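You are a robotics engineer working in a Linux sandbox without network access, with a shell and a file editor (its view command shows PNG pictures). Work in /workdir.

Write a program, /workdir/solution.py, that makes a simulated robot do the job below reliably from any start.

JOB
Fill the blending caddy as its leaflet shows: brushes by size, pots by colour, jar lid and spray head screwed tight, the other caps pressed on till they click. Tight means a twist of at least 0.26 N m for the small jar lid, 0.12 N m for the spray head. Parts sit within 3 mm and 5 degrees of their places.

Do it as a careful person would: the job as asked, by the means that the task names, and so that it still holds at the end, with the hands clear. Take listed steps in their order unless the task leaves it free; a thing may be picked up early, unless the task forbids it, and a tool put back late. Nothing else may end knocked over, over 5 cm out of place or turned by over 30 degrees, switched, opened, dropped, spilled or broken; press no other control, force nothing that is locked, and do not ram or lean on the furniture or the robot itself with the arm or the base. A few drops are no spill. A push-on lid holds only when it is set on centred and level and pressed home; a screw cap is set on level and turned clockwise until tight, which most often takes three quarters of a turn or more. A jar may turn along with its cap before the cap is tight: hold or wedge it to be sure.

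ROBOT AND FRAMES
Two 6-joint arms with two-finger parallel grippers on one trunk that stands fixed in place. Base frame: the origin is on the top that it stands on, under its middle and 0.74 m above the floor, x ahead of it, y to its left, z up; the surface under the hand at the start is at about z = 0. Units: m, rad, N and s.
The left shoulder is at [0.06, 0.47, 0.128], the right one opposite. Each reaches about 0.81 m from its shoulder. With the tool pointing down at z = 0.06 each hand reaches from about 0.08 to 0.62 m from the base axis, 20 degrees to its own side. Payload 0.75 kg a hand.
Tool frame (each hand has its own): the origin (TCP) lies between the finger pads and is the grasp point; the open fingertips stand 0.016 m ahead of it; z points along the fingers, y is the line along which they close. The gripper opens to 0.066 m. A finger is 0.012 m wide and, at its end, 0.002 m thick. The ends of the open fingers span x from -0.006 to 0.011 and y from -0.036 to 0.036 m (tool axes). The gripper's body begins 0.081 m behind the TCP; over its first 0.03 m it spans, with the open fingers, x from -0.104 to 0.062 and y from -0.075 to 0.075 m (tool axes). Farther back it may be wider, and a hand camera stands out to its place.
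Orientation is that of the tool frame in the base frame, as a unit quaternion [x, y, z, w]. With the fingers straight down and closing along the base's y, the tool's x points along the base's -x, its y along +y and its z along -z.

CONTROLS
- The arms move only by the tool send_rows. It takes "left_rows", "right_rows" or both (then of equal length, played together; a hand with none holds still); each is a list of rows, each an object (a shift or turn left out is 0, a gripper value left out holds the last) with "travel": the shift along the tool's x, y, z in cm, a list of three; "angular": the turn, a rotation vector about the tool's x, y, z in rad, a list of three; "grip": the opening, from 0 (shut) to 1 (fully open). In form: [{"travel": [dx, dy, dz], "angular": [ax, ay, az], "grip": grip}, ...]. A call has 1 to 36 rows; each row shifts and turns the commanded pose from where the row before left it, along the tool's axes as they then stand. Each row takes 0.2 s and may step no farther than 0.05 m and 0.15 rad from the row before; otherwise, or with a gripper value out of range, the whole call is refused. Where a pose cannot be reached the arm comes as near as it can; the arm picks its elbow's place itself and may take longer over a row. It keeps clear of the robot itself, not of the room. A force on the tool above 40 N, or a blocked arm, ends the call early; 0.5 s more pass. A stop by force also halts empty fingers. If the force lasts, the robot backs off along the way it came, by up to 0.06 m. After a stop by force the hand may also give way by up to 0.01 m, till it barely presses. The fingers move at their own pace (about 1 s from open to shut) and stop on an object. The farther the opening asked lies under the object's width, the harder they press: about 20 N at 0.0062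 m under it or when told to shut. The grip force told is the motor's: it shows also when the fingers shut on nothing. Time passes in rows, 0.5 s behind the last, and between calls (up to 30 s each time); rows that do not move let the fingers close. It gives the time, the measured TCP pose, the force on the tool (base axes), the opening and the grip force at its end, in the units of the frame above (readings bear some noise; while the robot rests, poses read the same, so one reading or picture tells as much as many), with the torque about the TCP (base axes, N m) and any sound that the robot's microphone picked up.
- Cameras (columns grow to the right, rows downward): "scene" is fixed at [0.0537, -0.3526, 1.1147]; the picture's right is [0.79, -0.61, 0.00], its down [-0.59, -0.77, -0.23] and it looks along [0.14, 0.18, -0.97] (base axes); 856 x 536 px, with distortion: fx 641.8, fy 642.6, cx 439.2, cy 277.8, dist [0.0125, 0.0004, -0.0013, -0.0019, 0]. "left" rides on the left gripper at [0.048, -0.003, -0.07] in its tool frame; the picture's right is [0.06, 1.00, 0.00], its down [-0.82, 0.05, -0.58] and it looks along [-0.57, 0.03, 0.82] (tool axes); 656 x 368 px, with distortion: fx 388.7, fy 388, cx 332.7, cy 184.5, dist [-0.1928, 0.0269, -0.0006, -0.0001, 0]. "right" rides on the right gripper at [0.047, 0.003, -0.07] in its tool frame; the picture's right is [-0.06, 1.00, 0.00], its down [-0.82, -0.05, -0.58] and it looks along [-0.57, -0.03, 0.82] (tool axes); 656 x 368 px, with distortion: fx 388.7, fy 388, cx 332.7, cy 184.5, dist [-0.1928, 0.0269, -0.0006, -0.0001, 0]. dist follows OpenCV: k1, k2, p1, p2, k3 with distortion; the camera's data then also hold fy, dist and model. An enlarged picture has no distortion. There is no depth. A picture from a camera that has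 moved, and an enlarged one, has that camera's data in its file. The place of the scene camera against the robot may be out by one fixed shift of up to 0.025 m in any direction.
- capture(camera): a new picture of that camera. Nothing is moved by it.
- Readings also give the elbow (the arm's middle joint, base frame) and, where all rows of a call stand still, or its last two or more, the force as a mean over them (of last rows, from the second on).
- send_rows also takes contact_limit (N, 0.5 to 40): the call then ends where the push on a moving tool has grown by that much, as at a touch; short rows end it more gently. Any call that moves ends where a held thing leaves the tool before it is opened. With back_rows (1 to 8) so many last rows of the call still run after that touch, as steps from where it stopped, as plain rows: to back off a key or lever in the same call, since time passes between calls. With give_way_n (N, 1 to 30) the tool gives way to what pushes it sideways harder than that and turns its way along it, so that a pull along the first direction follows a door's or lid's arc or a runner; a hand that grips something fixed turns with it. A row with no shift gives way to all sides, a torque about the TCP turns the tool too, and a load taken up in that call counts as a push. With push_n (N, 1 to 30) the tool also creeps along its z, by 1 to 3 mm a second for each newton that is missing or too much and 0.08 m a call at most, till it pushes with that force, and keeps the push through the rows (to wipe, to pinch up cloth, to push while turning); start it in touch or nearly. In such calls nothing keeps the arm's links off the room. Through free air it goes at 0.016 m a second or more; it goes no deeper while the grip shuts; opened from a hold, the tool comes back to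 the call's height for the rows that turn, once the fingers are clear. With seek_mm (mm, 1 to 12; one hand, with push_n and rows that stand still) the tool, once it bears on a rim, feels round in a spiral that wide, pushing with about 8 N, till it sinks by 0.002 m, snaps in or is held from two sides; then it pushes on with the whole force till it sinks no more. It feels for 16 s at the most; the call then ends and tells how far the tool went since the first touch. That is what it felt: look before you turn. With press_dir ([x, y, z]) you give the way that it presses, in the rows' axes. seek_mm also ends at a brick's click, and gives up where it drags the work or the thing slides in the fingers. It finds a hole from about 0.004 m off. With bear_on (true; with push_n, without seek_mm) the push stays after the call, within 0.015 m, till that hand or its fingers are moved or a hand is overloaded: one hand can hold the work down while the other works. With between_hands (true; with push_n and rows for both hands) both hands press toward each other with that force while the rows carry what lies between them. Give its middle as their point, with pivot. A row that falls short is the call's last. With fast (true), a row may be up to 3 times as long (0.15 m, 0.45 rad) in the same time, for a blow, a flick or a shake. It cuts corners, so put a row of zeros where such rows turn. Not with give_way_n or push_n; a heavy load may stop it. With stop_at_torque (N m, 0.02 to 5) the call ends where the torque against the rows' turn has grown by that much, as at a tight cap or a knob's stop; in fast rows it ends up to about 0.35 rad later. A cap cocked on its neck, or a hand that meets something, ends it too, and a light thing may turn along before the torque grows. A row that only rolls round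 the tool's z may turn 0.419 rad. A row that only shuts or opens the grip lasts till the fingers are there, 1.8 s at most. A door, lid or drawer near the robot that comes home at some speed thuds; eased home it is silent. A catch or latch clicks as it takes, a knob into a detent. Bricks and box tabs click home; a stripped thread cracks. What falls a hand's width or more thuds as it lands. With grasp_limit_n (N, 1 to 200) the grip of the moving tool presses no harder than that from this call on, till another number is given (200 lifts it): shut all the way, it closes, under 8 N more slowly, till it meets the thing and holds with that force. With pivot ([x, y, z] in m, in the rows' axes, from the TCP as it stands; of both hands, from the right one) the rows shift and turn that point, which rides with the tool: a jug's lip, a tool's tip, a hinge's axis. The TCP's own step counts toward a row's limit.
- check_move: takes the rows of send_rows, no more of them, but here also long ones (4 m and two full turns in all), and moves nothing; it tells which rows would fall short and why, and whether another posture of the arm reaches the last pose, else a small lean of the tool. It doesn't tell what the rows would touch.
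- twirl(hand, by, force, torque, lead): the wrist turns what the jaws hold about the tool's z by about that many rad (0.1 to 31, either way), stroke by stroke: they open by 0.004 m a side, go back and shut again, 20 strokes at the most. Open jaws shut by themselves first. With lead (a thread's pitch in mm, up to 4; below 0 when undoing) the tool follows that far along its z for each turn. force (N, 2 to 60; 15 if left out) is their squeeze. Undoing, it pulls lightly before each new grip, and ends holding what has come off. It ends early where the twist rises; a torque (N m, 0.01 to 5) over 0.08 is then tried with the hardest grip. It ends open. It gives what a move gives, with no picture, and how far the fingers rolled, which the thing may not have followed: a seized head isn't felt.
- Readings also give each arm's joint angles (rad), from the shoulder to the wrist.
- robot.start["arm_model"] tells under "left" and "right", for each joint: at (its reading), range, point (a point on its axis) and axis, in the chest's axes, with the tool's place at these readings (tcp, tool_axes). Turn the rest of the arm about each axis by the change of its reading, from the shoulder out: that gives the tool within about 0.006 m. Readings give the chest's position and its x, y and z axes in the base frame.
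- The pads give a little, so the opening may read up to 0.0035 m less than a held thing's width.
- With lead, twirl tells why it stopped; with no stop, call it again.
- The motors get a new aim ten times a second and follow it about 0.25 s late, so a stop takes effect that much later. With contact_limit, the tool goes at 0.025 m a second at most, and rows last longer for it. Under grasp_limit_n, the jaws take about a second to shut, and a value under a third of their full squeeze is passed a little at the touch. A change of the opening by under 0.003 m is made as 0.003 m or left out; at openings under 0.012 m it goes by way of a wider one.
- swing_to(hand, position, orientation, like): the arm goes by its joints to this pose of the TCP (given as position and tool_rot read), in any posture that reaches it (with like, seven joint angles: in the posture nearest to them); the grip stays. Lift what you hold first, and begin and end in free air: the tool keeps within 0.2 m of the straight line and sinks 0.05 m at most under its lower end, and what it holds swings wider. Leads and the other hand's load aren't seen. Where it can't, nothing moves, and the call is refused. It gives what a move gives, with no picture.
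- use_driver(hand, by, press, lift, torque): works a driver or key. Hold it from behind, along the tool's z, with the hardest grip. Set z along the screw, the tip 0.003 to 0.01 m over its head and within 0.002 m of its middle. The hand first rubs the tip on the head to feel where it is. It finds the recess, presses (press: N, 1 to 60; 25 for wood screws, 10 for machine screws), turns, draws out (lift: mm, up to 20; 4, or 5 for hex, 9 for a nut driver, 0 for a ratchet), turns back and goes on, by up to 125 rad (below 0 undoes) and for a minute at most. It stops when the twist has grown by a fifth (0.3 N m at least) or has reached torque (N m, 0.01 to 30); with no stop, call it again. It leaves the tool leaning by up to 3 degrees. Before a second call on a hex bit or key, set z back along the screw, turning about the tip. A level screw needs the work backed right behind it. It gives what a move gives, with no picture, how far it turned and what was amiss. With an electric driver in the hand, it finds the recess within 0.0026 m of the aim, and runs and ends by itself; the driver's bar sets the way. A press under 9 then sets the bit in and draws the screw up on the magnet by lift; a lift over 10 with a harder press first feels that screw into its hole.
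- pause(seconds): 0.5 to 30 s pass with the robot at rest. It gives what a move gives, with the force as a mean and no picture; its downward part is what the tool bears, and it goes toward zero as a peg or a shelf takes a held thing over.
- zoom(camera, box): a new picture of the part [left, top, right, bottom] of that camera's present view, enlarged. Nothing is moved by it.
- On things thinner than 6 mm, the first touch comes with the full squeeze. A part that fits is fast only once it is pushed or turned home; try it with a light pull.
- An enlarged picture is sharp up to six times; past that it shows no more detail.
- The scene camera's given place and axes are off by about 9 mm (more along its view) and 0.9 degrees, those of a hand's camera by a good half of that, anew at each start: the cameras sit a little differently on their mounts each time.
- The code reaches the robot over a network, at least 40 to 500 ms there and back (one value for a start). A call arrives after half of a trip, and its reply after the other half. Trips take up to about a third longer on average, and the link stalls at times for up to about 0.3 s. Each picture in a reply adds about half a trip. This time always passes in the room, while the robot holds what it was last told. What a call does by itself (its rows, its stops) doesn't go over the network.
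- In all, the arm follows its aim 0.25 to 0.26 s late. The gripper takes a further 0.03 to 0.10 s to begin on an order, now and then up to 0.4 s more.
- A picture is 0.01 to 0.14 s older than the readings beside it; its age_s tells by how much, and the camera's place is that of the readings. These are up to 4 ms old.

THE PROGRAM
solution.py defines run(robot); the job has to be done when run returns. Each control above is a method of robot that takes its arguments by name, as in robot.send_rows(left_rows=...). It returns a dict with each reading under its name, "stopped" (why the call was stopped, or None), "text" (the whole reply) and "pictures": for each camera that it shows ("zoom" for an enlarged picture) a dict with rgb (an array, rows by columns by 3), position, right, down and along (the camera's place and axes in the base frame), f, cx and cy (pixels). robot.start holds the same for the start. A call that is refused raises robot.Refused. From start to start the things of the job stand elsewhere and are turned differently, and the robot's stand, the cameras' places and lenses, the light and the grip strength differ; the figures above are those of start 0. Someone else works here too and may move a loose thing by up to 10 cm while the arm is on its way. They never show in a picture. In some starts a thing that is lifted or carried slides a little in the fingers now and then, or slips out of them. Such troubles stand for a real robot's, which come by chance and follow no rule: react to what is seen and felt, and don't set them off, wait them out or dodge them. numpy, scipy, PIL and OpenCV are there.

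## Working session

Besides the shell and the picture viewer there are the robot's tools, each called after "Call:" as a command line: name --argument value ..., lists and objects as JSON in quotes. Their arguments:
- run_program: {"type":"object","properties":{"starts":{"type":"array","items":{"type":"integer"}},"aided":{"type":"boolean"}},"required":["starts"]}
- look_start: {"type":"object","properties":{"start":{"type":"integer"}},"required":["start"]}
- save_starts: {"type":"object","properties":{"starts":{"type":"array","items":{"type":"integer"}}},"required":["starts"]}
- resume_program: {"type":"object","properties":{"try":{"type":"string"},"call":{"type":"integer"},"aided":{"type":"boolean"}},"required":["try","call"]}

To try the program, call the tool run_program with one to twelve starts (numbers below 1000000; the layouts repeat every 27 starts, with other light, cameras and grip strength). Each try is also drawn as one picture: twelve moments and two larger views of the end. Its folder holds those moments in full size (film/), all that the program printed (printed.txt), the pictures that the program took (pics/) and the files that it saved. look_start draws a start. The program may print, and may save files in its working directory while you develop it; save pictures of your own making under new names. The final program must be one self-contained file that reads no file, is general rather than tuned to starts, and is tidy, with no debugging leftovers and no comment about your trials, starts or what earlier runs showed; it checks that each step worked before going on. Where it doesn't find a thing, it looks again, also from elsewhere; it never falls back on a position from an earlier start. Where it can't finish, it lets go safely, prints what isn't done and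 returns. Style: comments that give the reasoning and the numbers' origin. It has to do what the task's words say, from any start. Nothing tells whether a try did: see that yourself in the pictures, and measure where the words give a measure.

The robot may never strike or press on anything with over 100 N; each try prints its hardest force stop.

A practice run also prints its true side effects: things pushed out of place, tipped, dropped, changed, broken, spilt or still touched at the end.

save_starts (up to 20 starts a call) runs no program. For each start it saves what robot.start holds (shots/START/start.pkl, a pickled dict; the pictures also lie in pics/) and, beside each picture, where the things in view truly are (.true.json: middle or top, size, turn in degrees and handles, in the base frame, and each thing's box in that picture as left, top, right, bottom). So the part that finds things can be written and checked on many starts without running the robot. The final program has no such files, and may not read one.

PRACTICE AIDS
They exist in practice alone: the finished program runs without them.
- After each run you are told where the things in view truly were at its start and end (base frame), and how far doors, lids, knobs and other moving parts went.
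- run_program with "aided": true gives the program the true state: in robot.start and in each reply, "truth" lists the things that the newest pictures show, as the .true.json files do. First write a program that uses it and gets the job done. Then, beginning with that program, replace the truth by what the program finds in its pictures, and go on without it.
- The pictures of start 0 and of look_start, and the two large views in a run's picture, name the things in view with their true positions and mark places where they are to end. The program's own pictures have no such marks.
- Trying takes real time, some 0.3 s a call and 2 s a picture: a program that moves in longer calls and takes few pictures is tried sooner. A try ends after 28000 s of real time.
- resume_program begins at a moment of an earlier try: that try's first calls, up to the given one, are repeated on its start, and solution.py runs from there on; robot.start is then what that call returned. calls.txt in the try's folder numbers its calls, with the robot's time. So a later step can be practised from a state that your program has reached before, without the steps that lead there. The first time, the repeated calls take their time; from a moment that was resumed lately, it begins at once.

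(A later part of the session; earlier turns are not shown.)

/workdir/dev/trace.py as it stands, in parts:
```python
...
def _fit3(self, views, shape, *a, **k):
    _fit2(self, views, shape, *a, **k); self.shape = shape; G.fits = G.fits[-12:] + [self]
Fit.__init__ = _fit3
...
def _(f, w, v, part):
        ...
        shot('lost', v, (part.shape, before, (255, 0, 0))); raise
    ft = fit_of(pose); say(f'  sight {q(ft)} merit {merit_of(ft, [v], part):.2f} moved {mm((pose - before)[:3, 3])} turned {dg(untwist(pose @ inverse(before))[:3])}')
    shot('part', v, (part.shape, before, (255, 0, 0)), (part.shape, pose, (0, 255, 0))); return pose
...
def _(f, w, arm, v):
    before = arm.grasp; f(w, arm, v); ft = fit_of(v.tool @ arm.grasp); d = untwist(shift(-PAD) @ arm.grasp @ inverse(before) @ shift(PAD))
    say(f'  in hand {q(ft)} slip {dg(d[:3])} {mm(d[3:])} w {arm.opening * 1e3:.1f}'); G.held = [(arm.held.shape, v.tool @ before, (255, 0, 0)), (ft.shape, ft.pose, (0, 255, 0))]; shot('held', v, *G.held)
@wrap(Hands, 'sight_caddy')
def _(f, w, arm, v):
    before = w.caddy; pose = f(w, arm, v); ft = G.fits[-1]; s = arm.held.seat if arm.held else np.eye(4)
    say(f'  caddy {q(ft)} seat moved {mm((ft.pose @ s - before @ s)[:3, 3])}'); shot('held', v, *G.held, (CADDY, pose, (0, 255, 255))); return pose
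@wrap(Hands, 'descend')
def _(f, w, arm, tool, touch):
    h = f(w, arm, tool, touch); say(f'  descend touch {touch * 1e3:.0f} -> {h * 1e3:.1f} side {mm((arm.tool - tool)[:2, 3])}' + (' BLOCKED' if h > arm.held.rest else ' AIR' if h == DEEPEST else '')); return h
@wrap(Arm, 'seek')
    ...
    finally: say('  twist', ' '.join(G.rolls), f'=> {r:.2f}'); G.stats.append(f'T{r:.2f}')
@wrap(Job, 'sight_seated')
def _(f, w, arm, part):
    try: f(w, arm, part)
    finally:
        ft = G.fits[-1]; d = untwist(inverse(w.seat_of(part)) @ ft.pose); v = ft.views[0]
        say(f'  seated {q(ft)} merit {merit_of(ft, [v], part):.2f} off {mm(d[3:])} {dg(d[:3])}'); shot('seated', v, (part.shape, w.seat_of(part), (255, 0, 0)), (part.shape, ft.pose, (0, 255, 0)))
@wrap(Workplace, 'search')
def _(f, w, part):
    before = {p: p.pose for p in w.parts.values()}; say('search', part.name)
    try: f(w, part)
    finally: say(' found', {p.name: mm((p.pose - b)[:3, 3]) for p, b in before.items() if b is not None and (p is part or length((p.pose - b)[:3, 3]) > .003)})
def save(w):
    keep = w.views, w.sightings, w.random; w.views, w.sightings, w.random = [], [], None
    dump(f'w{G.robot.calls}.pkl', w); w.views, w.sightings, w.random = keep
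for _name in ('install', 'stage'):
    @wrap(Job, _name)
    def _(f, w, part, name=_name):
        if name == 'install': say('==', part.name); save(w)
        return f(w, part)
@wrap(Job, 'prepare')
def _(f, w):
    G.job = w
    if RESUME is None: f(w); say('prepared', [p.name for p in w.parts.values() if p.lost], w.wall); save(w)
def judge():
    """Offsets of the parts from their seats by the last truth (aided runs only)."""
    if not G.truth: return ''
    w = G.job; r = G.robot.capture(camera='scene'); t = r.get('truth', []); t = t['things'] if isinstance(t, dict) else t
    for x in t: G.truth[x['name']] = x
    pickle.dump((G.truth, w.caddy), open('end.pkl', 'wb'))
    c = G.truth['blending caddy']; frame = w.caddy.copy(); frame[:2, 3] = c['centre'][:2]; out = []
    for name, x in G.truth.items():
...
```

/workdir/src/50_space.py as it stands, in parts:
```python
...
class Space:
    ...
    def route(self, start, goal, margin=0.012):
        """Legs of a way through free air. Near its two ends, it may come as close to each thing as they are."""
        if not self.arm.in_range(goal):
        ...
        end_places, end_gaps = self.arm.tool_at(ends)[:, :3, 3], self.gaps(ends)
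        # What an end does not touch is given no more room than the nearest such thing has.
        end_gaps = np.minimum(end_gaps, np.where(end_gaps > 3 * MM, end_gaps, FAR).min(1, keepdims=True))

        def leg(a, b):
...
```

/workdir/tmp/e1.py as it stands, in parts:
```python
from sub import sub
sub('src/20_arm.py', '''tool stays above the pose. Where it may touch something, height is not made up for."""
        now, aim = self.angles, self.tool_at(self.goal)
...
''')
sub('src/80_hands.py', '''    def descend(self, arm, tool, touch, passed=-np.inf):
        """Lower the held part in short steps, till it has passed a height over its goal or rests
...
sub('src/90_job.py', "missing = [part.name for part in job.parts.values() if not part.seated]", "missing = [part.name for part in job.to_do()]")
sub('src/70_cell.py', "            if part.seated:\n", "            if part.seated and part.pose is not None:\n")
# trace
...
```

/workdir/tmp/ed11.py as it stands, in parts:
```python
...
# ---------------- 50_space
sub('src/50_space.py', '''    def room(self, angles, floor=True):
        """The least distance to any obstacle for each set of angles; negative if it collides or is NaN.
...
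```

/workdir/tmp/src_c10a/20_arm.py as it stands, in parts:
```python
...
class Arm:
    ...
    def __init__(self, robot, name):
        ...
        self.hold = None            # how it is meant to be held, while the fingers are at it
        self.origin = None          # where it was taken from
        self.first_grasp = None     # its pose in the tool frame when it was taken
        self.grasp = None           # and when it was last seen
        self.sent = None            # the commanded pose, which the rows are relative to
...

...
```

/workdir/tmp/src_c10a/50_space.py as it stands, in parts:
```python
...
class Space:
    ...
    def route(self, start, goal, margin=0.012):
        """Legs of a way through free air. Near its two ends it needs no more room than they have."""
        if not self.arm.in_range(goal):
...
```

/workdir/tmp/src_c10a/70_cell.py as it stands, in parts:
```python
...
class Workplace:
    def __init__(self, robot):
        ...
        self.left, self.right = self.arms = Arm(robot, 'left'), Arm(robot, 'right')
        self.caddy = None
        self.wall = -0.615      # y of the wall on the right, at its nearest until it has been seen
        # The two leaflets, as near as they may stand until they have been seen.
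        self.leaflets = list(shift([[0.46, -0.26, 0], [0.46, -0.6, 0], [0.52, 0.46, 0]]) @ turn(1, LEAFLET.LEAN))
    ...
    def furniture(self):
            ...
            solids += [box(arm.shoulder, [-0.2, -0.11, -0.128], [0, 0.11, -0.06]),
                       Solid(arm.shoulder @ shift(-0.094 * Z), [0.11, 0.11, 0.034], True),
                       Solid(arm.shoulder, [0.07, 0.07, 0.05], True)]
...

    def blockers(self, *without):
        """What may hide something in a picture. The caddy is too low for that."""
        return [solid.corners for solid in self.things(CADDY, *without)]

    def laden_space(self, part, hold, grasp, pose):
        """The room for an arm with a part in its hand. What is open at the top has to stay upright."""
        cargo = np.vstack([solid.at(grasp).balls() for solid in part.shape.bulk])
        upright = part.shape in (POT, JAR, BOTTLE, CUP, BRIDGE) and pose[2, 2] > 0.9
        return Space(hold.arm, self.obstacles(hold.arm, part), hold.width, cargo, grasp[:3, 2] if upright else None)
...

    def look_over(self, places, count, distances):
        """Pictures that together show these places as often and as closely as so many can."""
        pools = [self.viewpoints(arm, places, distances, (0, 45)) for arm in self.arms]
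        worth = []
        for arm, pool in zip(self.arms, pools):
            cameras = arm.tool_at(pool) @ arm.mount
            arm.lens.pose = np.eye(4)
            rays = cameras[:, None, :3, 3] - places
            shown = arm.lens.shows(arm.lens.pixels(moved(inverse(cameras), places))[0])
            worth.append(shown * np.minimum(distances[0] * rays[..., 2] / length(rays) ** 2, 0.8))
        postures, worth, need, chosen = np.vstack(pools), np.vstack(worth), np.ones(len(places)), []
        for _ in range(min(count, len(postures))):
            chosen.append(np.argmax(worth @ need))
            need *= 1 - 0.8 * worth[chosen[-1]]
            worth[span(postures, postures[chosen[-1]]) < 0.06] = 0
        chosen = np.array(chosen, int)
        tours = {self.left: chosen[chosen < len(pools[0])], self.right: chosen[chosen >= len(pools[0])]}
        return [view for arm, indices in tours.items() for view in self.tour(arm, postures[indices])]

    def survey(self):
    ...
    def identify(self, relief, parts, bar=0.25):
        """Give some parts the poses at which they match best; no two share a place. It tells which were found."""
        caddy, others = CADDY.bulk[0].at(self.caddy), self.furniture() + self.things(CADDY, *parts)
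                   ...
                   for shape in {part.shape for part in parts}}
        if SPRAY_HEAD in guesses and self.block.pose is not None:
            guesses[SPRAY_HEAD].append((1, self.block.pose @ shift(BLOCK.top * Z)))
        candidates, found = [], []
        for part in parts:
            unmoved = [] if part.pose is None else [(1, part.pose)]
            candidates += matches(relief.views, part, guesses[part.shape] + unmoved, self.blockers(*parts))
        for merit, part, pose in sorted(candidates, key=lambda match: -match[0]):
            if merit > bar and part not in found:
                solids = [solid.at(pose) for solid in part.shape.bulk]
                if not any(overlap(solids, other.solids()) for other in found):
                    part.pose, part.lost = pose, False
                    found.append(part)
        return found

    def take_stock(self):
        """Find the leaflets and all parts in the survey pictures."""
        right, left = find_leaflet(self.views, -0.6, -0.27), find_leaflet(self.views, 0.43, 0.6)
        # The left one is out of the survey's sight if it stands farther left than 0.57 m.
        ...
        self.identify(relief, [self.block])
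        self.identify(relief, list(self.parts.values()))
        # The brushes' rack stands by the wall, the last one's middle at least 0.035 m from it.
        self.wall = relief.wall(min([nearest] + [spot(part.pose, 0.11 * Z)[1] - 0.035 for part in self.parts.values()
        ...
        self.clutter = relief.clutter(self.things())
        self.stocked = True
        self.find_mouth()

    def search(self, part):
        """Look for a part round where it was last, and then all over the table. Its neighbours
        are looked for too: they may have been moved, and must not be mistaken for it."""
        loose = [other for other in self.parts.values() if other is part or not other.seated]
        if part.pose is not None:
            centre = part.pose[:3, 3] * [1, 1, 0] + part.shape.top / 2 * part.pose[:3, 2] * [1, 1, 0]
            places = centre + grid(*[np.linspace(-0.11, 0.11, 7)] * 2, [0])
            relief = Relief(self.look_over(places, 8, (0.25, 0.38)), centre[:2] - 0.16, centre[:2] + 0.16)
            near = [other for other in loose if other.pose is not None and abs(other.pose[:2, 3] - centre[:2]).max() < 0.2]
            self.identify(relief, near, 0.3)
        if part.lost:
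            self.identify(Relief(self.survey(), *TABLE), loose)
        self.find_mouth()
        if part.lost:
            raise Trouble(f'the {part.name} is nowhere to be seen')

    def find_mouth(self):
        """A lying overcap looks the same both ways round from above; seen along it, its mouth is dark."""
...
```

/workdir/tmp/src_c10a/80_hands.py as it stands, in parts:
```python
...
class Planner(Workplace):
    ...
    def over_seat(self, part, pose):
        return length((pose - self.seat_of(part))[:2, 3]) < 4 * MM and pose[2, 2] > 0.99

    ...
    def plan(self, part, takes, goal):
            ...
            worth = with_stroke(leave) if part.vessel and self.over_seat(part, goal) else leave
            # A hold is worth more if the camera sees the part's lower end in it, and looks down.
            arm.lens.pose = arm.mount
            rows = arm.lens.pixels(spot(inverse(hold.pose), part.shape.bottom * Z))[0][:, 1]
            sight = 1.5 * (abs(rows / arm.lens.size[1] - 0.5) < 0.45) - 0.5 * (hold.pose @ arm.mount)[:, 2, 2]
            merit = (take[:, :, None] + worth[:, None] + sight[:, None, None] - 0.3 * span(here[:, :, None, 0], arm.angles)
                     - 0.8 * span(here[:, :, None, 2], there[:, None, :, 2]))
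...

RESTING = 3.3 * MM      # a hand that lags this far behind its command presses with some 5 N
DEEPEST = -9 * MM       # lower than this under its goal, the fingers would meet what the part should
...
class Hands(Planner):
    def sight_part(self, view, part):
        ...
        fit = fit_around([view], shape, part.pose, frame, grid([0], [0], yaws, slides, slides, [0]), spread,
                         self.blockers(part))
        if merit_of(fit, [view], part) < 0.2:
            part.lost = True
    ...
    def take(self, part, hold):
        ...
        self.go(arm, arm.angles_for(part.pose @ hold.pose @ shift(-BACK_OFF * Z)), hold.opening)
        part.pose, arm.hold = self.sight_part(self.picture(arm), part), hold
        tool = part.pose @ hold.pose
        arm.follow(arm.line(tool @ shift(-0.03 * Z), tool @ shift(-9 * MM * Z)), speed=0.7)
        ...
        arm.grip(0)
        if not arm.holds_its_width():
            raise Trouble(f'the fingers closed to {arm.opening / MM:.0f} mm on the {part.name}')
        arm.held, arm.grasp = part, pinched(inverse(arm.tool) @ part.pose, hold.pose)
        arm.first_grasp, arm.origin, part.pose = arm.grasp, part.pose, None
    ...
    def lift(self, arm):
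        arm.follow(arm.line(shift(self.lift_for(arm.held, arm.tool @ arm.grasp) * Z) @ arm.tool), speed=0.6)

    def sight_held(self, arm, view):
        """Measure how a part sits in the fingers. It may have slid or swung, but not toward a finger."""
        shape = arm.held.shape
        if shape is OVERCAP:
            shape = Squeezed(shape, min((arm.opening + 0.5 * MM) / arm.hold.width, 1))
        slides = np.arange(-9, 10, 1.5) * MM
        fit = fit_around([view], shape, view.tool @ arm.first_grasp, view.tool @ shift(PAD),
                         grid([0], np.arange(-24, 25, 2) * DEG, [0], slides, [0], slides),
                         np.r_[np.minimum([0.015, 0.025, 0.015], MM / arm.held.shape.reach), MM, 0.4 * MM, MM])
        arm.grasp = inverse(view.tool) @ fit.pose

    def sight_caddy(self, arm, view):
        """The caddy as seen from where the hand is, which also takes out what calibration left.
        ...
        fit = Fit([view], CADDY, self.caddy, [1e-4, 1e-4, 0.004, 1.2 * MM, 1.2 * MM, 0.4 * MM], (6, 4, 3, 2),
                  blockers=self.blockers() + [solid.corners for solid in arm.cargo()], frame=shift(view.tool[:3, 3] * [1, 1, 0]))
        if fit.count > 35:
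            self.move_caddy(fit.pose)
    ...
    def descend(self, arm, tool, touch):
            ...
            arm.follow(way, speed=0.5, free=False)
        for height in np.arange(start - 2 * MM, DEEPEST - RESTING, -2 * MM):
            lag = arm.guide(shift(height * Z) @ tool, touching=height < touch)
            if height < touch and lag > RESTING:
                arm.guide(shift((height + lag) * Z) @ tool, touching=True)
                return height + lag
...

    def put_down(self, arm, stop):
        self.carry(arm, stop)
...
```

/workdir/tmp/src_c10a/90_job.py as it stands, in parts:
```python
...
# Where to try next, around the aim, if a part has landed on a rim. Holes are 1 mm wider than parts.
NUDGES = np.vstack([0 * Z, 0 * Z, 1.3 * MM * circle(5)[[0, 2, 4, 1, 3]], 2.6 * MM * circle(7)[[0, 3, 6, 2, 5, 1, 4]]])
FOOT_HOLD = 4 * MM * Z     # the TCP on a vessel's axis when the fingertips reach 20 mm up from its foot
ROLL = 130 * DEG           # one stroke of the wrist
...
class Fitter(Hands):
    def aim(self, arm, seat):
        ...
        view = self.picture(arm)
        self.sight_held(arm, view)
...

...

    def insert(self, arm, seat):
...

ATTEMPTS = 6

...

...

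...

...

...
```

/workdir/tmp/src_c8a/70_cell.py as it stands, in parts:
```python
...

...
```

```bash
cd /workdir/tmp; cat > ed12.py <<'EOF'
from sub import sub
sub('src/50_space.py', '''        # What an end does not touch is given no more room than the nearest such thing has.
        end_gaps = np.minimum(end_gaps, np.where(end_gaps > 3 * MM, end_gaps, FAR).min(1, keepdims=True))
''', '''        # Only what an end all but touches may be passed closer than 3 mm.
        end_gaps = np.minimum(end_gaps, np.maximum(end_gaps.min(1, keepdims=True), 3 * MM))
''')
sub('src/50_space.py', '''Near its two ends, it may come as close to each thing as they are."""''', '''Near its two ends it needs no more room than they have."""''')
# ---------------- 70_cell
sub('src/70_cell.py', '''        self.caddy = None
''', '''        self.caddy = None
        self.jostled = False    # whether the caddy may have been moved since it was last seen
''')
sub('src/70_cell.py', '''[0.11, 0.11, 0.034], True),''', '''[0.104, 0.104, 0.034], True),''')
sub('src/70_cell.py', '''    def blockers(self, *without):
        """What may hide something in a picture. The caddy is too low for that."""
        return [solid.corners for solid in self.things(CADDY, *without)]

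''', '')
sub('src/70_cell.py', '''part.shape in (POT, JAR, BOTTLE, CUP, BRIDGE)''', '''part.shape in (*VESSELS, BRIDGE)''')
sub('src/70_cell.py', '''    def look_over(self, places, count, distances):
        """Pictures that together show these places as often and as closely as so many can."""
        pools = [self.viewpoints(arm, places, distances, (0, 45)) for arm in self.arms]
        worth = []
        for arm, pool in zip(self.arms, pools):
            cameras = arm.tool_at(pool) @ arm.mount
            arm.lens.pose = np.eye(4)
            rays = cameras[:, None, :3, 3] - places
            shown = arm.lens.shows(arm.lens.pixels(moved(inverse(cameras), places))[0])
            worth.append(shown * np.minimum(distances[0] * rays[..., 2] / length(rays) ** 2, 0.8))
        postures, worth, need, chosen = np.vstack(pools), np.vstack(worth), np.ones(len(places)), []
        for _ in range(min(count, len(postures))):
            chosen.append(np.argmax(worth @ need))
            need *= 1 - 0.8 * worth[chosen[-1]]
            worth[span(postures, postures[chosen[-1]]) < 0.06] = 0
        chosen = np.array(chosen, int)
        tours = {self.left: chosen[chosen < len(pools[0])], self.right: chosen[chosen >= len(pools[0])]}
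        return [view for arm, indices in tours.items() for view in self.tour(arm, postures[indices])]
''', '''    def outlooks(self, targets, distances, tilts):
        """Viewpoints of both arms: whose they are, the postures, the rays from the targets to the
        camera, and which targets are in its picture."""
        found = []
        for arm in self.arms:
            postures = self.viewpoints(arm, targets, distances, tilts)
            cameras, arm.lens.pose = arm.tool_at(postures) @ arm.mount, np.eye(4)
            found.append((np.full(len(postures), arm), postures, cameras[:, None, :3, 3] - targets,
                          arm.lens.shows(arm.lens.pixels(moved(inverse(cameras), targets))[0])))
        return (np.concatenate(column) for column in zip(*found))

    def visit(self, arms, postures):
        return [view for arm in self.arms for view in self.tour(arm, postures[arms == arm])]

    def look_over(self, places, count, distances):
        """Pictures that together show these places as often and as closely as so many can."""
        arms, postures, rays, shown = self.outlooks(places, distances, (0, 45))
        worth = shown * np.minimum(distances[0] * rays[..., 2] / length(rays) ** 2, 0.8)
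        need, chosen = np.ones(len(places)), []
        for _ in range(min(count, len(postures))):
            chosen.append(np.argmax(worth @ need))
            need *= 1 - 0.8 * worth[chosen[-1]]
            worth[span(postures, postures[chosen[-1]]) < 0.06] = 0
        return self.visit(arms[chosen], postures[chosen])

    def look_round(self, parts, count):
        """Pictures that show some standing parts clearly, from sides as unlike each other as can be."""
        points = np.vstack([moved(part.pose, np.outer([0.3, 0.65, 1], part.shape.top * Z)) for part in parts])
        arms, postures, rays, shown = self.outlooks(points, (0.2, 0.32), (30, 70))
        shown &= ~hidden(points, points + rays, self.things(*parts))
        worth, sides, chosen = shown / np.sqrt(length(rays)), unit(rays[..., :2]), []
        for _ in range(min(count, len(postures))):
            chosen.append(np.argmax(worth.sum(1) ** 2 * shown.mean(1)))
            worth *= 1 - 0.9 * shown[chosen[-1]] * np.sum(sides * sides[chosen[-1]], -1) ** 2
        return self.visit(arms[chosen], postures[chosen])
''')
sub('src/70_cell.py', '''        if SPRAY_HEAD in guesses and self.block.pose is not None:
            guesses[SPRAY_HEAD].append((1, self.block.pose @ shift(BLOCK.top * Z)))
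        candidates, found = [], []
        for part in parts:
            unmoved = [] if part.pose is None else [(1, part.pose)]
            candidates += matches(relief.views, part, guesses[part.shape] + unmoved, self.blockers(*parts))
        for merit, part, pose in sorted(candidates, key=lambda match: -match[0]):
            if merit > bar and part not in found:
                solids = [solid.at(pose) for solid in part.shape.bulk]
                if not any(overlap(solids, other.solids()) for other in found):
                    part.pose, part.lost = pose, False
                    found.append(part)
        return found
''', '''        candidates, found = [], []
        for part in parts:
            poses = likeliest(relief.views, part, guesses[part.shape])
            if part.shape is SPRAY_HEAD and self.block.pose is not None:
                poses.append(self.block.pose @ shift(BLOCK.top * Z))
            if part.pose is not None:
                poses.append(part.pose)
            candidates += [(*match(relief.views, part, pose, self.things(*parts)), part) for pose in poses]
        for merit, pose, part in sorted(candidates, key=lambda one: -(one[0] or 0)):
            if (merit or 0) > bar and part not in found:
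                solids = [solid.at(pose) for solid in part.shape.bulk]
                if not any(overlap(solids, other.solids()) for other in found):
                    part.pose, part.lost = pose, False
                    found.append(part)
''')
sub('src/70_cell.py', '''no two share a place. It tells which were found."""''', '''no two share a place."""''')
sub('src/70_cell.py', '''    def search(self, part):
        """Look for a part round where it was last, and then all over the table. Its neighbours
        are looked for too: they may have been moved, and must not be mistaken for it."""
        loose = [other for other in self.parts.values() if other is part or not other.seated]
        if part.pose is not None:
            centre = part.pose[:3, 3] * [1, 1, 0] + part.shape.top / 2 * part.pose[:3, 2] * [1, 1, 0]
            places = centre + grid(*[np.linspace(-0.11, 0.11, 7)] * 2, [0])
            relief = Relief(self.look_over(places, 8, (0.25, 0.38)), centre[:2] - 0.16, centre[:2] + 0.16)
            near = [other for other in loose if other.pose is not None and abs(other.pose[:2, 3] - centre[:2]).max() < 0.2]
            self.identify(relief, near, 0.3)
        if part.lost:
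            self.identify(Relief(self.survey(), *TABLE), loose)
        self.find_mouth()
        if part.lost:
            raise Trouble(f'the {part.name} is nowhere to be seen')
''', '''    def review(self, views, low, high, bar):
        """Find the lost parts on a piece of the table. The others there are checked first: they may
        have been moved too, and must not be mistaken for the lost ones."""
        loose = [part for part in self.parts.values() if not part.seated]
        for part in loose:
            if not part.lost and np.all((part.pose[:2, 3] > low) & (part.pose[:2, 3] < high)):
                merit, _ = match(views, part, part.pose, self.things(part))
                part.lost = merit is not None and merit < 0.25
        self.identify(Relief(views, low, high), [part for part in loose if part.lost], bar)

    def search(self, part):
        """Look for a part round where it was last, and then all over the table."""
        if part.pose is not None:
            centre = spot(part.pose, part.shape.top / 2 * Z) * [1, 1, 0]
            views = self.look_over(centre + grid(*[np.linspace(-0.11, 0.11, 7)] * 2, [0]), 8, (0.25, 0.38))
            self.review(views, centre[:2] - 0.16, centre[:2] + 0.16, 0.3)
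        if part.lost:
            self.review(self.survey(), *TABLE, 0.25)
        if part.lost:
            raise Trouble(f'the {part.name} is nowhere to be seen')

    def fit_caddy(self, views, pose):
        """The caddy near a pose, with what stands in it."""
        carry = pose @ inverse(self.caddy)
        blockers = [solid.at(carry) if part.seated else solid for part in self.parts.values() for solid in part.solids()]
        return Fit(views, CADDY, pose, [1e-4, 1e-4, 0.02, 3 * MM, 3 * MM, 0.4 * MM], (10, 6, 4, 3, 2), blockers)

    def find_caddy(self):
        """Look whether the caddy is still where it was, and else within 0.15 m and 40 degrees of that."""
        centre = self.caddy[:3, 3] * [1, 1, 0]
        views = self.look_over(centre + grid(*[np.linspace(-0.15, 0.15, 7)] * 2, [0]), 5, (0.28, 0.4))
        fits = [self.fit_caddy(views, self.caddy)]
        if fits[0].share < 0.6:
            relief = Relief(views, centre[:2] - 0.33, centre[:2] + 0.33)
            attitudes = turn(2, heading(self.caddy[:3, 0]) + np.arange(-40, 41, 1.5) * DEG)
            guesses = relief.guesses(CADDY, attitudes, length(relief.plan.cells - centre[:2]) < 0.15, 3)
            fits += [self.fit_caddy(views, pose) for _, pose in guesses]
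        best = max(fits, key=lambda fit: fit.share)
        if best.share < 0.35:
            raise Trouble('the caddy is not in sight')
        self.move_caddy(best.pose)
        self.jostled = False
''')
sub('src/70_cell.py', '''        self.stocked = True
        self.find_mouth()
''', '''        self.stocked = True
''')
s = open('/workdir/src/70_cell.py').read()
i = s.index('    def find_mouth(self):')
s = s[:i] + '''    def find_mouth(self, part):
        """An overcap looks the same both ways round from the side; seen along it, its mouth is dark."""
        middle = spot(part.pose, part.shape.top / 2 * Z)[None]
        arms, postures, rays, _ = self.outlooks(middle, (0.15, 0.3), (25, 55))
        rays = rays[:, 0]
        clear = ~hidden(middle + 0.01 * circle(4)[:, None], middle + rays, self.things(part)).any(0)
        best = np.argsort(-abs(unit(rays) @ part.pose[:3, 2]) - clear)[:1]
        views = self.visit(arms[best], postures[best])
        if views:
            poses = part.pose @ part.shape.doubles
            part.pose = poses[likeness(views, part, poses).argmax()]


'''
open('/workdir/src/70_cell.py', 'w').write(s)
sub('src/70_cell.py', '''                    part.pose, part.lost = pose, False
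                    found.append(part)
''', '''                    part.pose, part.lost = pose, False
                    found.append(part)
        return found
''')
sub('src/70_cell.py', '''no two share a place."""''', '''no two share a place. It tells which were found."""''')
sub('src/70_cell.py', '''        self.stocked = True
''', '''        self.stocked = True
        self.find_mouth(found)
''')
sub('src/70_cell.py', '''        self.identify(relief, list(self.parts.values()))
''', '''        found = self.identify(relief, list(self.parts.values()))
''')
sub('src/70_cell.py', '''        self.identify(Relief(views, low, high), [part for part in loose if part.lost], bar)
''', '''        self.find_mouth(self.identify(Relief(views, low, high), [part for part in loose if part.lost], bar))
''')
sub('src/70_cell.py', '''    def find_mouth(self, part):
        """An overcap looks the same both ways round from the side; seen along it, its mouth is dark."""
''', '''    def find_mouth(self, found):
        """The overcap looks the same both ways round from the side; seen along it, its mouth is dark."""
        part = self.parts['overcap']
        if part not in found:
            return
''')
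# ---------------- 80_hands
sub('src/80_hands.py', '''< 4 * MM and pose[2, 2] > 0.99''', '''< 6 * MM and pose[2, 2] > 0.99''')
sub('src/80_hands.py', '''            # A hold is worth more if the camera sees the part's lower end in it, and looks down.
            arm.lens.pose = arm.mount
            rows = arm.lens.pixels(spot(inverse(hold.pose), part.shape.bottom * Z))[0][:, 1]
            sight = 1.5 * (abs(rows / arm.lens.size[1] - 0.5) < 0.45) - 0.5 * (hold.pose @ arm.mount)[:, 2, 2]
''', '''            # A hold is worth more if the camera sees the part's lower end in it and looks down, though
            # not right along a vessel, whose foot it would hide.
            arm.lens.pose, cameras = arm.mount, hold.pose @ arm.mount
            rows = arm.lens.pixels(spot(inverse(hold.pose), part.shape.bottom * Z))[0][:, 1]
            sight = (1.5 * (abs(rows / arm.lens.size[1] - 0.5) < 0.45) - 0.5 * cameras[:, 2, 2]
                     - 0.7 * (part.shape in VESSELS) * (length(cameras[:, :2, 3]) < 0.04))
''')
sub('src/80_hands.py', '''RESTING = 3.3 * MM      # a hand that lags this far behind its command presses with some 5 N''',
 '''RESTING = 2.5 * MM      # in free air the hand lags by 2.2 mm at most; at this lag it presses with some 4 N''')
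sub('src/80_hands.py', '''                         self.blockers(part))
        if merit_of(fit, [view], part) < 0.2:''', '''                         self.things(part))
        if merit_of(fit, [view], part, 0.9) < part.bar:''')
sub('src/80_hands.py', '''        part.pose, arm.hold = self.sight_part(self.picture(arm), part), hold
''', '''        seen = self.sight_part(self.picture(arm), part)
        part.pose, arm.hold, arm.bias = seen, hold, seen @ inverse(part.pose)
''')
sub('src/80_hands.py', '''        if not arm.holds_its_width():
            raise Trouble(f'the fingers closed''', '''        if not arm.holds_its_width():
            part.lost = True
            raise Trouble(f'the fingers closed''')
sub('src/20_arm.py', '''        self.origin = None          # where it was taken from
''', '''        self.origin = None          # where it was taken from
        self.bias = None            # the move from where it was expected to where this arm saw it
''')
sub('src/80_hands.py', '''        arm.follow(arm.line(shift(self.lift_for(arm.held, arm.tool @ arm.grasp) * Z) @ arm.tool), speed=0.6)
''', '''        """Raise the held part straight up, and the last 20 mm of the way to where it has most room."""
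        height = self.lift_for(arm.held, arm.tool @ arm.grasp)
        ends = shift(height * Z + 0.012 * np.vstack([0 * Z, circle(8)])) @ arm.tool
        best = np.minimum(self.space(arm).room(arm.angles_for(ends)), 0.008).argmax()
        arm.follow(arm.line(shift((height - 0.02) * Z) @ arm.tool, ends[best]), speed=0.6)
''')
sub('src/80_hands.py', '''        """Measure how a part sits in the fingers. It may have slid or swung, but not toward a finger."""''',
 '''        """Measure how a part sits in the fingers. It may have slid or swung, but not toward a finger.
        It tells the share of its edges that were found."""''')
sub('src/80_hands.py', '''        slides = np.arange(-9, 10, 1.5) * MM
        fit = fit_around([view], shape, view.tool @ arm.first_grasp, view.tool @ shift(PAD),
                         grid([0], np.arange(-24, 25, 2) * DEG, [0], slides, [0], slides),''',
 '''        slides, swings = np.arange(-9, 10, 1.5) * MM, np.arange(-24, 25, 2) * (1.8 if shape is BRIDGE else 1) * DEG
        fit = fit_around([view], shape, view.tool @ arm.first_grasp, view.tool @ shift(PAD),
                         grid([0], swings, [0], slides, [0], slides),''')
sub('src/80_hands.py', '''        arm.grasp = inverse(view.tool) @ fit.pose
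''', '''        arm.grasp = inverse(view.tool) @ fit.pose
        return fit.share
''')
sub('src/80_hands.py', '''                  blockers=self.blockers() + [solid.corners for solid in arm.cargo()], frame=shift(view.tool[:3, 3] * [1, 1, 0]))
''', '''                  self.things(CADDY) + arm.cargo(), shift(view.tool[:3, 3] * [1, 1, 0]))
        if len(fit.hits) > 30 and fit.share < 2 * arm.held.bar:
            raise Trouble('the caddy is not where it was')
''')
sub('src/80_hands.py', '''        for height in np.arange(start - 2 * MM, DEEPEST - RESTING, -2 * MM):
            lag = arm.guide(shift(height * Z) @ tool, touching=height < touch)
            if height < touch and lag > RESTING:
''', '''        height, lag = start, 0
        while height > DEEPEST - RESTING:
            height -= MM if height < touch and lag > RESTING / 2 else 2 * MM
            lag = arm.guide(shift(height * Z) @ tool, touching=height < touch)
            if height < touch and lag > RESTING:
''')
# ---------------- 90_job
s = open('/workdir/src/90_job.py').read()
def between(s, a, b, new):
    i, j = s.index(a), s.index(b); return s[:i] + new + s[j:]
s = between(s, 'NUDGES = ', 'FOOT_HOLD = ', '''NUDGES = np.vstack([1.3 * MM * circle(5)[[0, 2, 4, 1, 3]], 2.6 * MM * circle(7)[[0, 3, 6, 2, 5, 1, 4]]])
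# The way of a collar onto a neck whose rim it has landed on: aside and up from there (mm) and its
# tilt (deg). Tipped, one side of it goes down beside the neck, is drawn against it and stood up.
HOOK = np.array([(0, 4, 0), (4.5, 3, 12), (4.5, 1, 12), (4.5, -0.5, 12), (4.5, -2, 12), (2.5, -2, 12), (0.5, -2, 12),
                 (-1.5, -2, 12), (-3.5, -2, 12), (-3.5, -1.5, 8.4), (-3.5, -1.5, 4.8), (-3.5, -1.5, 1.2),
                 (-3.5, -1.5, -2.4), (-3.5, -3.5, -2.4), (0, -4, 0)])
''')
s = s.replace('''        self.sight_held(arm, view)
        return self.tool_for''', '''        if self.sight_held(arm, view) < arm.held.bar:
            raise Trouble(f'the {arm.held.name} does not sit in the fingers as it should')
        return self.tool_for''')
s = between(s, '    def insert(self', '    def put_down(self', '''    def tap(self, arm, tool, rim):
        """Lift the held part off a rim and set it down again at a new aim."""
        for pose in (shift((arm.tool - tool)[:3, 3] * [1, 1, 0]) @ tool, tool):
            arm.guide(shift((rim + 5 * MM) * Z) @ pose)
        return self.settle(arm, tool, rim + MM)

    def hook(self, arm, tool, rim):
        """Work the spray head's collar over the neck, from a side on which there is room to tip it."""
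        base, sides = shift(rim * Z) @ tool, circle(8)[:, None]
        aside, up, tilt = HOOK.T[..., None]
        lips = (base @ arm.grasp)[:3, 3] + 10.5 * MM * sides    # the collar's inner radius
        tilts = twist(tilt * DEG * np.dstack([np.cross(Z, sides), 0 * sides]))
        ways = shift((aside * sides + up * Z) * MM) @ about(lips, tilts) @ base
        space = Space(arm, self.obstacles(arm, self.parts[arm.held.vessel]), arm.opening)
        room = space.room(arm.angles_for(ways)).min(1)
        way = ways[np.argmax(np.minimum(room, 6 * MM) + self.random.uniform(0, 2 * MM, len(room)))]
        if room.max() > 0:
            arm.follow(arm.line(*way[:2]), speed=0.5, free=False)
            for pose, angle in zip(way[2:], tilt[2:, 0]):
                arm.guide(pose, touching=angle < 6)
        return self.settle(arm, tool, rim)

    def work_in(self, arm, tool):
        """Get the held part off the rim that it has landed on, and in. It tells whether that worked."""
        part, rim = arm.held, (arm.tool - tool)[2, 3]
        if not 0 < rim < part.gates[0] + 4 * MM:
            return False
        if rim < part.gates[-1] + 4 * MM and part.shape is SPRAY_HEAD:
            return any(self.hook(arm, shift(nudge) @ tool, rim) for nudge in (0 * Z, 0 * Z, *NUDGES[:5]))
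        if rim < part.gates[-1] + 4 * MM and (part.snaps or part.vessel):
            # Feeling round for the way in overshoots about as far as it had to go.
            arm.seek()
            tool = shift((arm.tool - tool)[:3, 3] * [0.5, 0.5, 0]) @ tool
            return self.settle(arm, tool, (arm.tool - tool)[2, 3])
        # Anything taller than a cap would swing in the fingers under that much force.
        return any(self.tap(arm, shift(nudge) @ tool, rim) for nudge in NUDGES)

    def insert(self, arm, seat):
        """Lower the held part through its gates. If it does not go in, raise it and aim afresh."""
        part, arm.heard = arm.held, ''
        doubt = 5 * MM if isinstance(part.shape, Brush) else MM    # how well its lower end is known
        for _ in range(3):
            tool = self.aim(arm, seat)
            if self.settle(arm, tool, part.gates[0] + doubt) or self.work_in(arm, tool):
                return
            arm.follow(arm.line(shift((part.gates[0] + LIFT) * Z) @ tool), speed=0.5)
        raise Trouble(f'the {part.name} does not go in')

    def stand_up(self, arm):
        """Set a brush plumb that was taken in its socket. Within a degree, it stays so on its flat tip.
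        Several pictures have told how it leant, so the hand moves by just that."""
        tool = self.tool_for(arm, arm.bias @ self.seat_of(arm.held))
        raised = shift(3 * MM * Z) @ np.array([arm.tool, tool])
        steps = np.linspace(0, 1, 6)[:, None] * untwist(inverse(raised[0] @ arm.grasp) @ raised[1] @ arm.grasp)
        arm.follow(arm.line(*raised[0] @ arm.grasp @ twist(steps) @ inverse(arm.grasp)), speed=0.4, free=False)
        for _ in range(3):
            arm.guide(raised[1])
        if not self.settle(arm, tool, 2 * MM):
            raise Trouble(f'the {arm.held.name} finds no floor in its socket')

''')
s = between(s, 'ATTEMPTS = 6', '    def stage(self', '''ATTEMPTS = 8


class Job(Fitter):

    def is_home(self, part):
        """Whether a part is done with and in its seat, as near as one picture tells (about 2 mm)."""
        off = inverse(self.seat_of(part)) @ part.pose
        facing = np.cos(heading(off[:3, 0]) - part.shape.spins).max()
        return (not part.tight and not part.snaps and length(off[:3, 3]) < 6 * MM
                and min(off[2, 2], facing) > np.cos(8 * DEG))

    def askew(self, part):
        """A brush can topple by 3 degrees in its socket, which takes its middle 4 mm aside. The
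        limits leave room for what the pictures miss of the 3 mm and 5 degrees allowed."""
        off = inverse(self.seat_of(part)) @ part.pose
        return isinstance(part.shape, Brush) and (
            length(spot(off, part.shape.top / 2 * Z)[:2]) > 2.4 * MM or abs(off[0, 0]) < np.cos(3.8 * DEG))

    def sight_seated(self, views, part):
        """Measure a part in its seat. A brush may have turned there."""
        spins = yaws(30, 180) if isinstance(part.shape, Brush) else [np.eye(4)]
        fits = [Fit(views, part.shape, part.pose @ spin, [0.025, 0.025, 0.1, 2 * MM, 2 * MM, MM], (12, 8, 5, 3, 2),
                    self.things(part), part.pose @ spin @ shift(part.shape.top / 3 * Z)) for spin in spins]
        fit = max(fits, key=lambda fit: fit.share + 0.05 * (fit is fits[0]))
        part.lost = len(fit.hits) > 10 and merit_of(fit, views, part, 0.9) < part.bar
        if not part.lost:
            part.pose = fit.pose

    def inspect(self, parts, count):
        """Measure parts in the caddy in pictures from several sides."""
        views = self.look_round(parts, count)
        if not views:
            raise Trouble('no camera gets a view of the caddy')
        fit = self.fit_caddy(views, self.caddy)
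        if fit.count > 50 and fit.share > 0.4:
            self.move_caddy(fit.pose)
        for part in parts:
            self.sight_seated(views, part)

    def place(self, part):
        """Bring a part into its seat, make it fast, and look whether it stays there."""
        arm, brush = self.fetch(part), isinstance(part.shape, Brush)
        # What is taken in its seat isn't pulled out: a cap may be half fast, and a brush only needs righting.
        inside = self.over_seat(part, arm.origin)
        if not inside:
            self.lift(arm)
            self.carry(arm, self.seat_of(part))
        if inside and brush:
            self.stand_up(arm)
        else:
            self.insert(arm, part.seat)
        if part.vessel:
            self.run_down(arm)
        if part.tight:
            self.tighten(arm)
        self.release(arm, self.seat_of(part))
        if brush:
            self.inspect([part], 3)
        else:
            self.sight_seated([self.picture(arm)], part)
        if part.lost or not brush and not self.is_home(part):
            part.lost = True
            raise Trouble(f'the {part.name} is not seen in its seat')

    def install(self, part):
        if not self.is_home(part):
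            self.place(part)
        while self.askew(part) and part.touch_ups:
            part.touch_ups -= 1
            self.place(part)
        part.seated = self.is_home(part)

''')
s = s.replace('''        try:
            if part.lost:
                self.search(part)
            step(part)''', '''        try:
            if self.jostled:
                self.find_caddy()
            if part.lost:
                self.search(part)
            step(part)''')
s = s.replace('''            print(f'Trouble: {trouble}.')
            self.free_hands()
''', '''            print(f'Trouble: {trouble}.')
            # If a poor look raised a false alarm, it must not do so for ever.
            self.jostled, part.bar = True, 0.7 * part.bar
            self.free_hands()
''')
s = between(s, '    def fill(self):', '    def withdraw(self', '''    def look_again(self):
        """Later work may have shaken a brush or knocked a part. It tells whether all is still as it was left."""
        parts = [part for part in self.parts.values() if part.pose is not None]
        self.inspect(parts, 6)
        for part in parts:
            part.seated = not (part.lost or not self.is_home(part) or self.askew(part) and part.touch_ups)
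        return not self.to_do()

    def fill(self):
        for part in self.to_do():
            any(self.attempt(self.stage, part) for _ in range(3))
        attempts = collections.Counter()
        for last in (False, False, True):
            while self.to_do():
                part = self.to_do()[0]
                if attempts[part] == ATTEMPTS:
                    raise Trouble(f'{ATTEMPTS} attempts with the {part.name} have failed')
                attempts[part] += 1
                self.attempt(self.install, part)
            if last or self.look_again():
                return

''')
open('/workdir/src/90_job.py', 'w').write(s)
# ---------------- trace
s = open('/workdir/dev/trace.py').read()
s = s.replace("merit {merit_of(ft, [v], part):.2f} moved", "merit {merit_of(ft, [v], part, .9):.2f} moved")
s = s.replace("    before = arm.grasp; f(w, arm, v); ft", "    before = arm.grasp; share = f(w, arm, v); ft").replace("shot('held', v, *G.held)\n", "shot('held', v, *G.held); return share\n")
s = s.replace("""    before = w.caddy; pose = f(w, arm, v); ft""", """    before = w.caddy
    try: pose = f(w, arm, v)
    except Trouble:
        say(f'  caddy {q(G.fits[-1])}'); shot('held', v, *G.held, (CADDY, G.fits[-1].pose, (0, 255, 255))); raise
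    ft""")
s = between(s, "@wrap(Job, 'sight_seated')", "@wrap(Workplace, 'search')", '''@wrap(Job, 'sight_seated')
def _(f, w, views, part):
    before = part.pose; f(w, views, part); ft = fit_of(part.pose); off = inverse(w.seat_of(part)) @ ft.pose; d = untwist(off); v = views[0]
    say(f'  seated {part.name} {q(ft)} merit {merit_of(ft, views, part, .9):.2f} off {mm(d[3:])} {dg(d[:3])} mid {mm(spot(off, part.shape.top / 2 * Z)[:2])}' + ' ASKEW' * bool(w.askew(part)) + ' LOST' * bool(part.lost) + (' true ' + true_off(w, part) if isinstance(part.shape, Brush) else ''))
    if len(views) < 4 or part.lost:
        for v in views: shot('seated', v, (part.shape, before, (255, 0, 0)), (part.shape, ft.pose, (0, 255, 0)))
def true_off(w, part):
    x, c = G.truth.get(part.name.replace('brush', 'blending brush')), G.truth.get('blending caddy')
    if x is None: return ''
    frame = w.caddy.copy(); frame[:2, 3] = c['centre'][:2]
    return f"{mm(spot(inverse(frame @ part.seat), x['centre'])[:2])} tilt {x['tilt']} yaw {(x['yaw'] - c['yaw'] + 45) % 90 - 45:.0f}"
@wrap(Workplace, 'fit_caddy')
def _(f, w, views, pose):
    ft = f(w, views, pose); d = untwist(inverse(w.caddy) @ ft.pose); say(f'  fit caddy {q(ft)} {mm(d[3:])} {dg(d[2])}'); return ft
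@wrap(Fitter, 'work_in')
def _(f, w, arm, tool):
    G.n = 0; r = f(w, arm, tool)
    if G.n: G.stats.append(f'{arm.held.name}:{G.n}{"+" if r else "-"}')
    return r
for _name in ('tap', 'hook'):
    @wrap(Fitter, _name)
    def _(f, w, arm, tool, rim, name=_name):
        G.n += 1; say('  ' + name); return f(w, arm, tool, rim)
@wrap(Fitter, 'stand_up')
def _(f, w, arm):
    say(' stand up'); G.stats.append('up:' + arm.held.name[:3]); f(w, arm)
@wrap(Job, 'look_again')
def _(f, w):
    say('== final look'); save(w); r = f(w); say(' to do', [p.name for p in w.to_do()]); G.stats.append('final:' + ','.join(p.name for p in w.to_do())); return r
''')
s = s.replace("G.fits = G.fits[-12:] + [self]", "G.fits = G.fits[-12:] + [self]")
open('/workdir/dev/trace.py', 'w').write(s)
EOF
python3 ed12.py; cd ..; python3 build.py dev/trace.py; cat dev/harness.py | head -60; cat tmp/dry.py
```

```text
# ---- development harness (not part of the final program) ----
import pickle, time, traceback, os, zlib
np.set_printoptions(precision=4, suppress=True, linewidth=180)


class Spy:
    def __init__(self, robot, calls=0):
        self.robot, self.calls, self.start, self.Refused = robot, calls, robot.start, robot.Refused
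        self.t0, self.spent, self.now, self.last, self.pics = time.time(), 0, 0, robot.start, 0

    def __getattr__(self, name):
        def call(**kw):
            self.calls += 1
            t = time.time()
            r = getattr(self.robot, name)(**kw)
            self.spent += time.time() - t
            self.now = r.get('time', self.now); self.last = r
            self.pics += name in ('capture', 'zoom')
            return r
        return call

    def stamp(self):
        return f'[c{self.calls} p{self.pics} sim {self.now:.0f} real {time.time() - self.t0:.0f} wait {self.spent:.0f}]'


SHAPES = {**BRUSHES, 'cjar': CAPPED[JAR_LID], 'cbottle': CAPPED[SPRAY_HEAD]}
LOGN = [0]; FITS = []
def overlay(v, shape, pose, im=None, col=(0, 255, 0)):
    if im is None: im = (np.clip(v.smooth(.5) / 215, 0, 1) ** .75 * 255).astype(np.uint8)
    e = shape.edges(spot(inverse(pose), v.eye)); px, _, vis = e.seen_from(v, pose)
    for p in px[vis]: cv2.circle(im, tuple(np.rint(p * 8).astype(int)), 6, col, -1, cv2.LINE_AA, 3)
    return im
_fit_init = Fit.__init__
def _fit(self, views, *a, **k):
    _fit_init(self, views, *a, **k); self.views = views
Fit.__init__ = _fit


def freeze(o, memo=None):
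    """Plain-data copy of the program's objects."""
    memo = {} if memo is None else memo
    if id(o) in memo: return memo[id(o)][0]
    if isinstance(o, Spy): return {'__class': 'robot'}
    if type(o).__module__ == Spy.__module__:
        for k, v in list(globals().items()) + [(('SHAPES', k), v) for k, v in globals().get('SHAPES', {}).items()]:
            if v is o: return {'__class': 'global', 'name': k}
        d = {'__class': type(o).__name__}; memo[id(o)] = d, o
        for k, v in vars(o).items():
            if k == 'fingers': continue
            d[k] = {'__class': 'png', 'data': cv2.imencode('.png', v)[1].tobytes()} if k == 'rgb' else freeze(v, memo)
        return d
    if isinstance(o, dict): return {k: freeze(v, memo) for k, v in o.items()}
    if isinstance(o, (list, tuple)): return type(o)(freeze(v, memo) for v in o)
    return o


def thaw(d, robot=None, memo=None, top=True):
    memo = {} if memo is None else memo
    def go(d):
        if id(d) in memo: return memo[id(d)]
from ortho import *
import lib
class Fake:
    class Refused(Exception): pass
STATE={}
def put(arm,angles):
    r=angles-arm.offsets
    for _ in range(3): r=r+angles-arm.true_angles(r)
    arm.readings=r; arm.goal=angles
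def follow(self,*legs,speed=1.,opening=None,load=None,free=True):
    STATE['t']+=.2*sum(len(self.timed(l,speed)) for l in legs)+.7; put(self,legs[-1][-1])
    if opening is not None: self.opening=opening
def guide(self,pose,touching=False,load=None):
    a=self.angles_for(pose)
    if np.isnan(a).any(): raise Trouble('end of reach')
    put(self,a); return 0
def grip(self,o): self.opening=o if o else self.hold.width-.001
Arm.follow,Arm.guide,Arm.grip,Arm.take_hold=follow,guide,grip,lambda s:None
def roll(self,a): self.readings=self.readings+a*np.eye(6)[5]; return 0
Arm.roll=roll
def lean(h): return np.degrees(np.arctan2(-h.pose[2,0],-h.pose[2,2]))
class Dry(Job):
    def picture(self,arm): return None
    def sight_part(self,v,part): return part.pose
    def sight_held(self,arm,v): pass
    def sight_caddy(self,arm,v): return self.caddy
    def sight_seated(self,arm,part): pass
    def sight_foot(self,h,v,p): return p
    def search(self,part): part.lost=False
    def descend(self,arm,tool,touch,passed=-np.inf):
        h=max(passed-.001,0); arm.guide(shift(h*Z)@tool); return h
    def press(self,arm,tool): arm.held.snaps=False
    def twist_tight(self,arm,helper):
        helper.hold=Hold(helper,None,arm.held.shape.foot,FULL_OPENING); self.centre_on_foot(helper,arm.tool@arm.grasp); self.back_off(helper); return 1
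    def join_vessel(self,arm):
        cap,vessel=arm.held,self.parts[arm.held.vessel]; lower=shift(-CAPPED[cap.shape].height*Z)
        cap.join(self.parts.pop(vessel.name)); arm.hold,arm.origin=arm.hold.at(inverse(lower)@arm.hold.pose),vessel.pose; arm.first_grasp=arm.grasp=arm.grasp@lower
    def take(self,part,hold):
        arm=super().take(part,hold); r=Space(arm,self.obstacles(arm,part),hold.opening).room(arm.angles,floor=False)
        self.note_=f'{part.name}:{arm.name[0]}{lean(hold):.0f}'+('g' if hold.gap<.005 else '')+(f'w{hold.width*1e3:.0f}' if hold.width!=part.shape.holds[0][1] else '')+(f'({r*1e3:.0f})' if r<.005 else ''); self.flag=r<.005
        return arm
    def release(self,arm,pose):
        part=arm.held; r=Space(arm,self.obstacles(arm,part),arm.hold.opening).room(arm.angles,floor=False); e=arm.ease(arm.angles); seat=self.over_seat(part,pose) and np.cos(heading((inverse(self.seat_of(part))@pose)[:3,0])-part.shape.spins).max()>.99
        if self.flag or not seat or r<.005 or e<.5 or VERB: OUT.append(self.note_+('' if seat else '>S')+(f'[{r*1e3:.0f}]' if r<.005 else '')+(f'e{e:.1f}' if e<.5 else ''))
        super().release(arm,pose)
VERB='-v' in sys.argv
def state(n):
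    w=undump(f'/workdir/data/s{n}.pkl',Fake); w.__class__=Dry; w.robot=Fake; w.random=np.random.default_rng(1); STATE['t']=0
    return w
if __name__=='__main__':
  for n in map(int,[a for a in sys.argv[1:] if a!='-v']):
    w=state(n); OUT=[]; t=time.time(); lib.print=lambda s:OUT.append('!'+s) if '!'+s not in OUT else None
    try: w.fill()
    except Trouble as e: OUT.append('FAIL')
    except Exception: traceback.print_exc()
    print(n,f'cpu {time.time()-t:.0f} mv {STATE["t"]:.0f}',' '.join(OUT),flush=True)
else: OUT=[]
```

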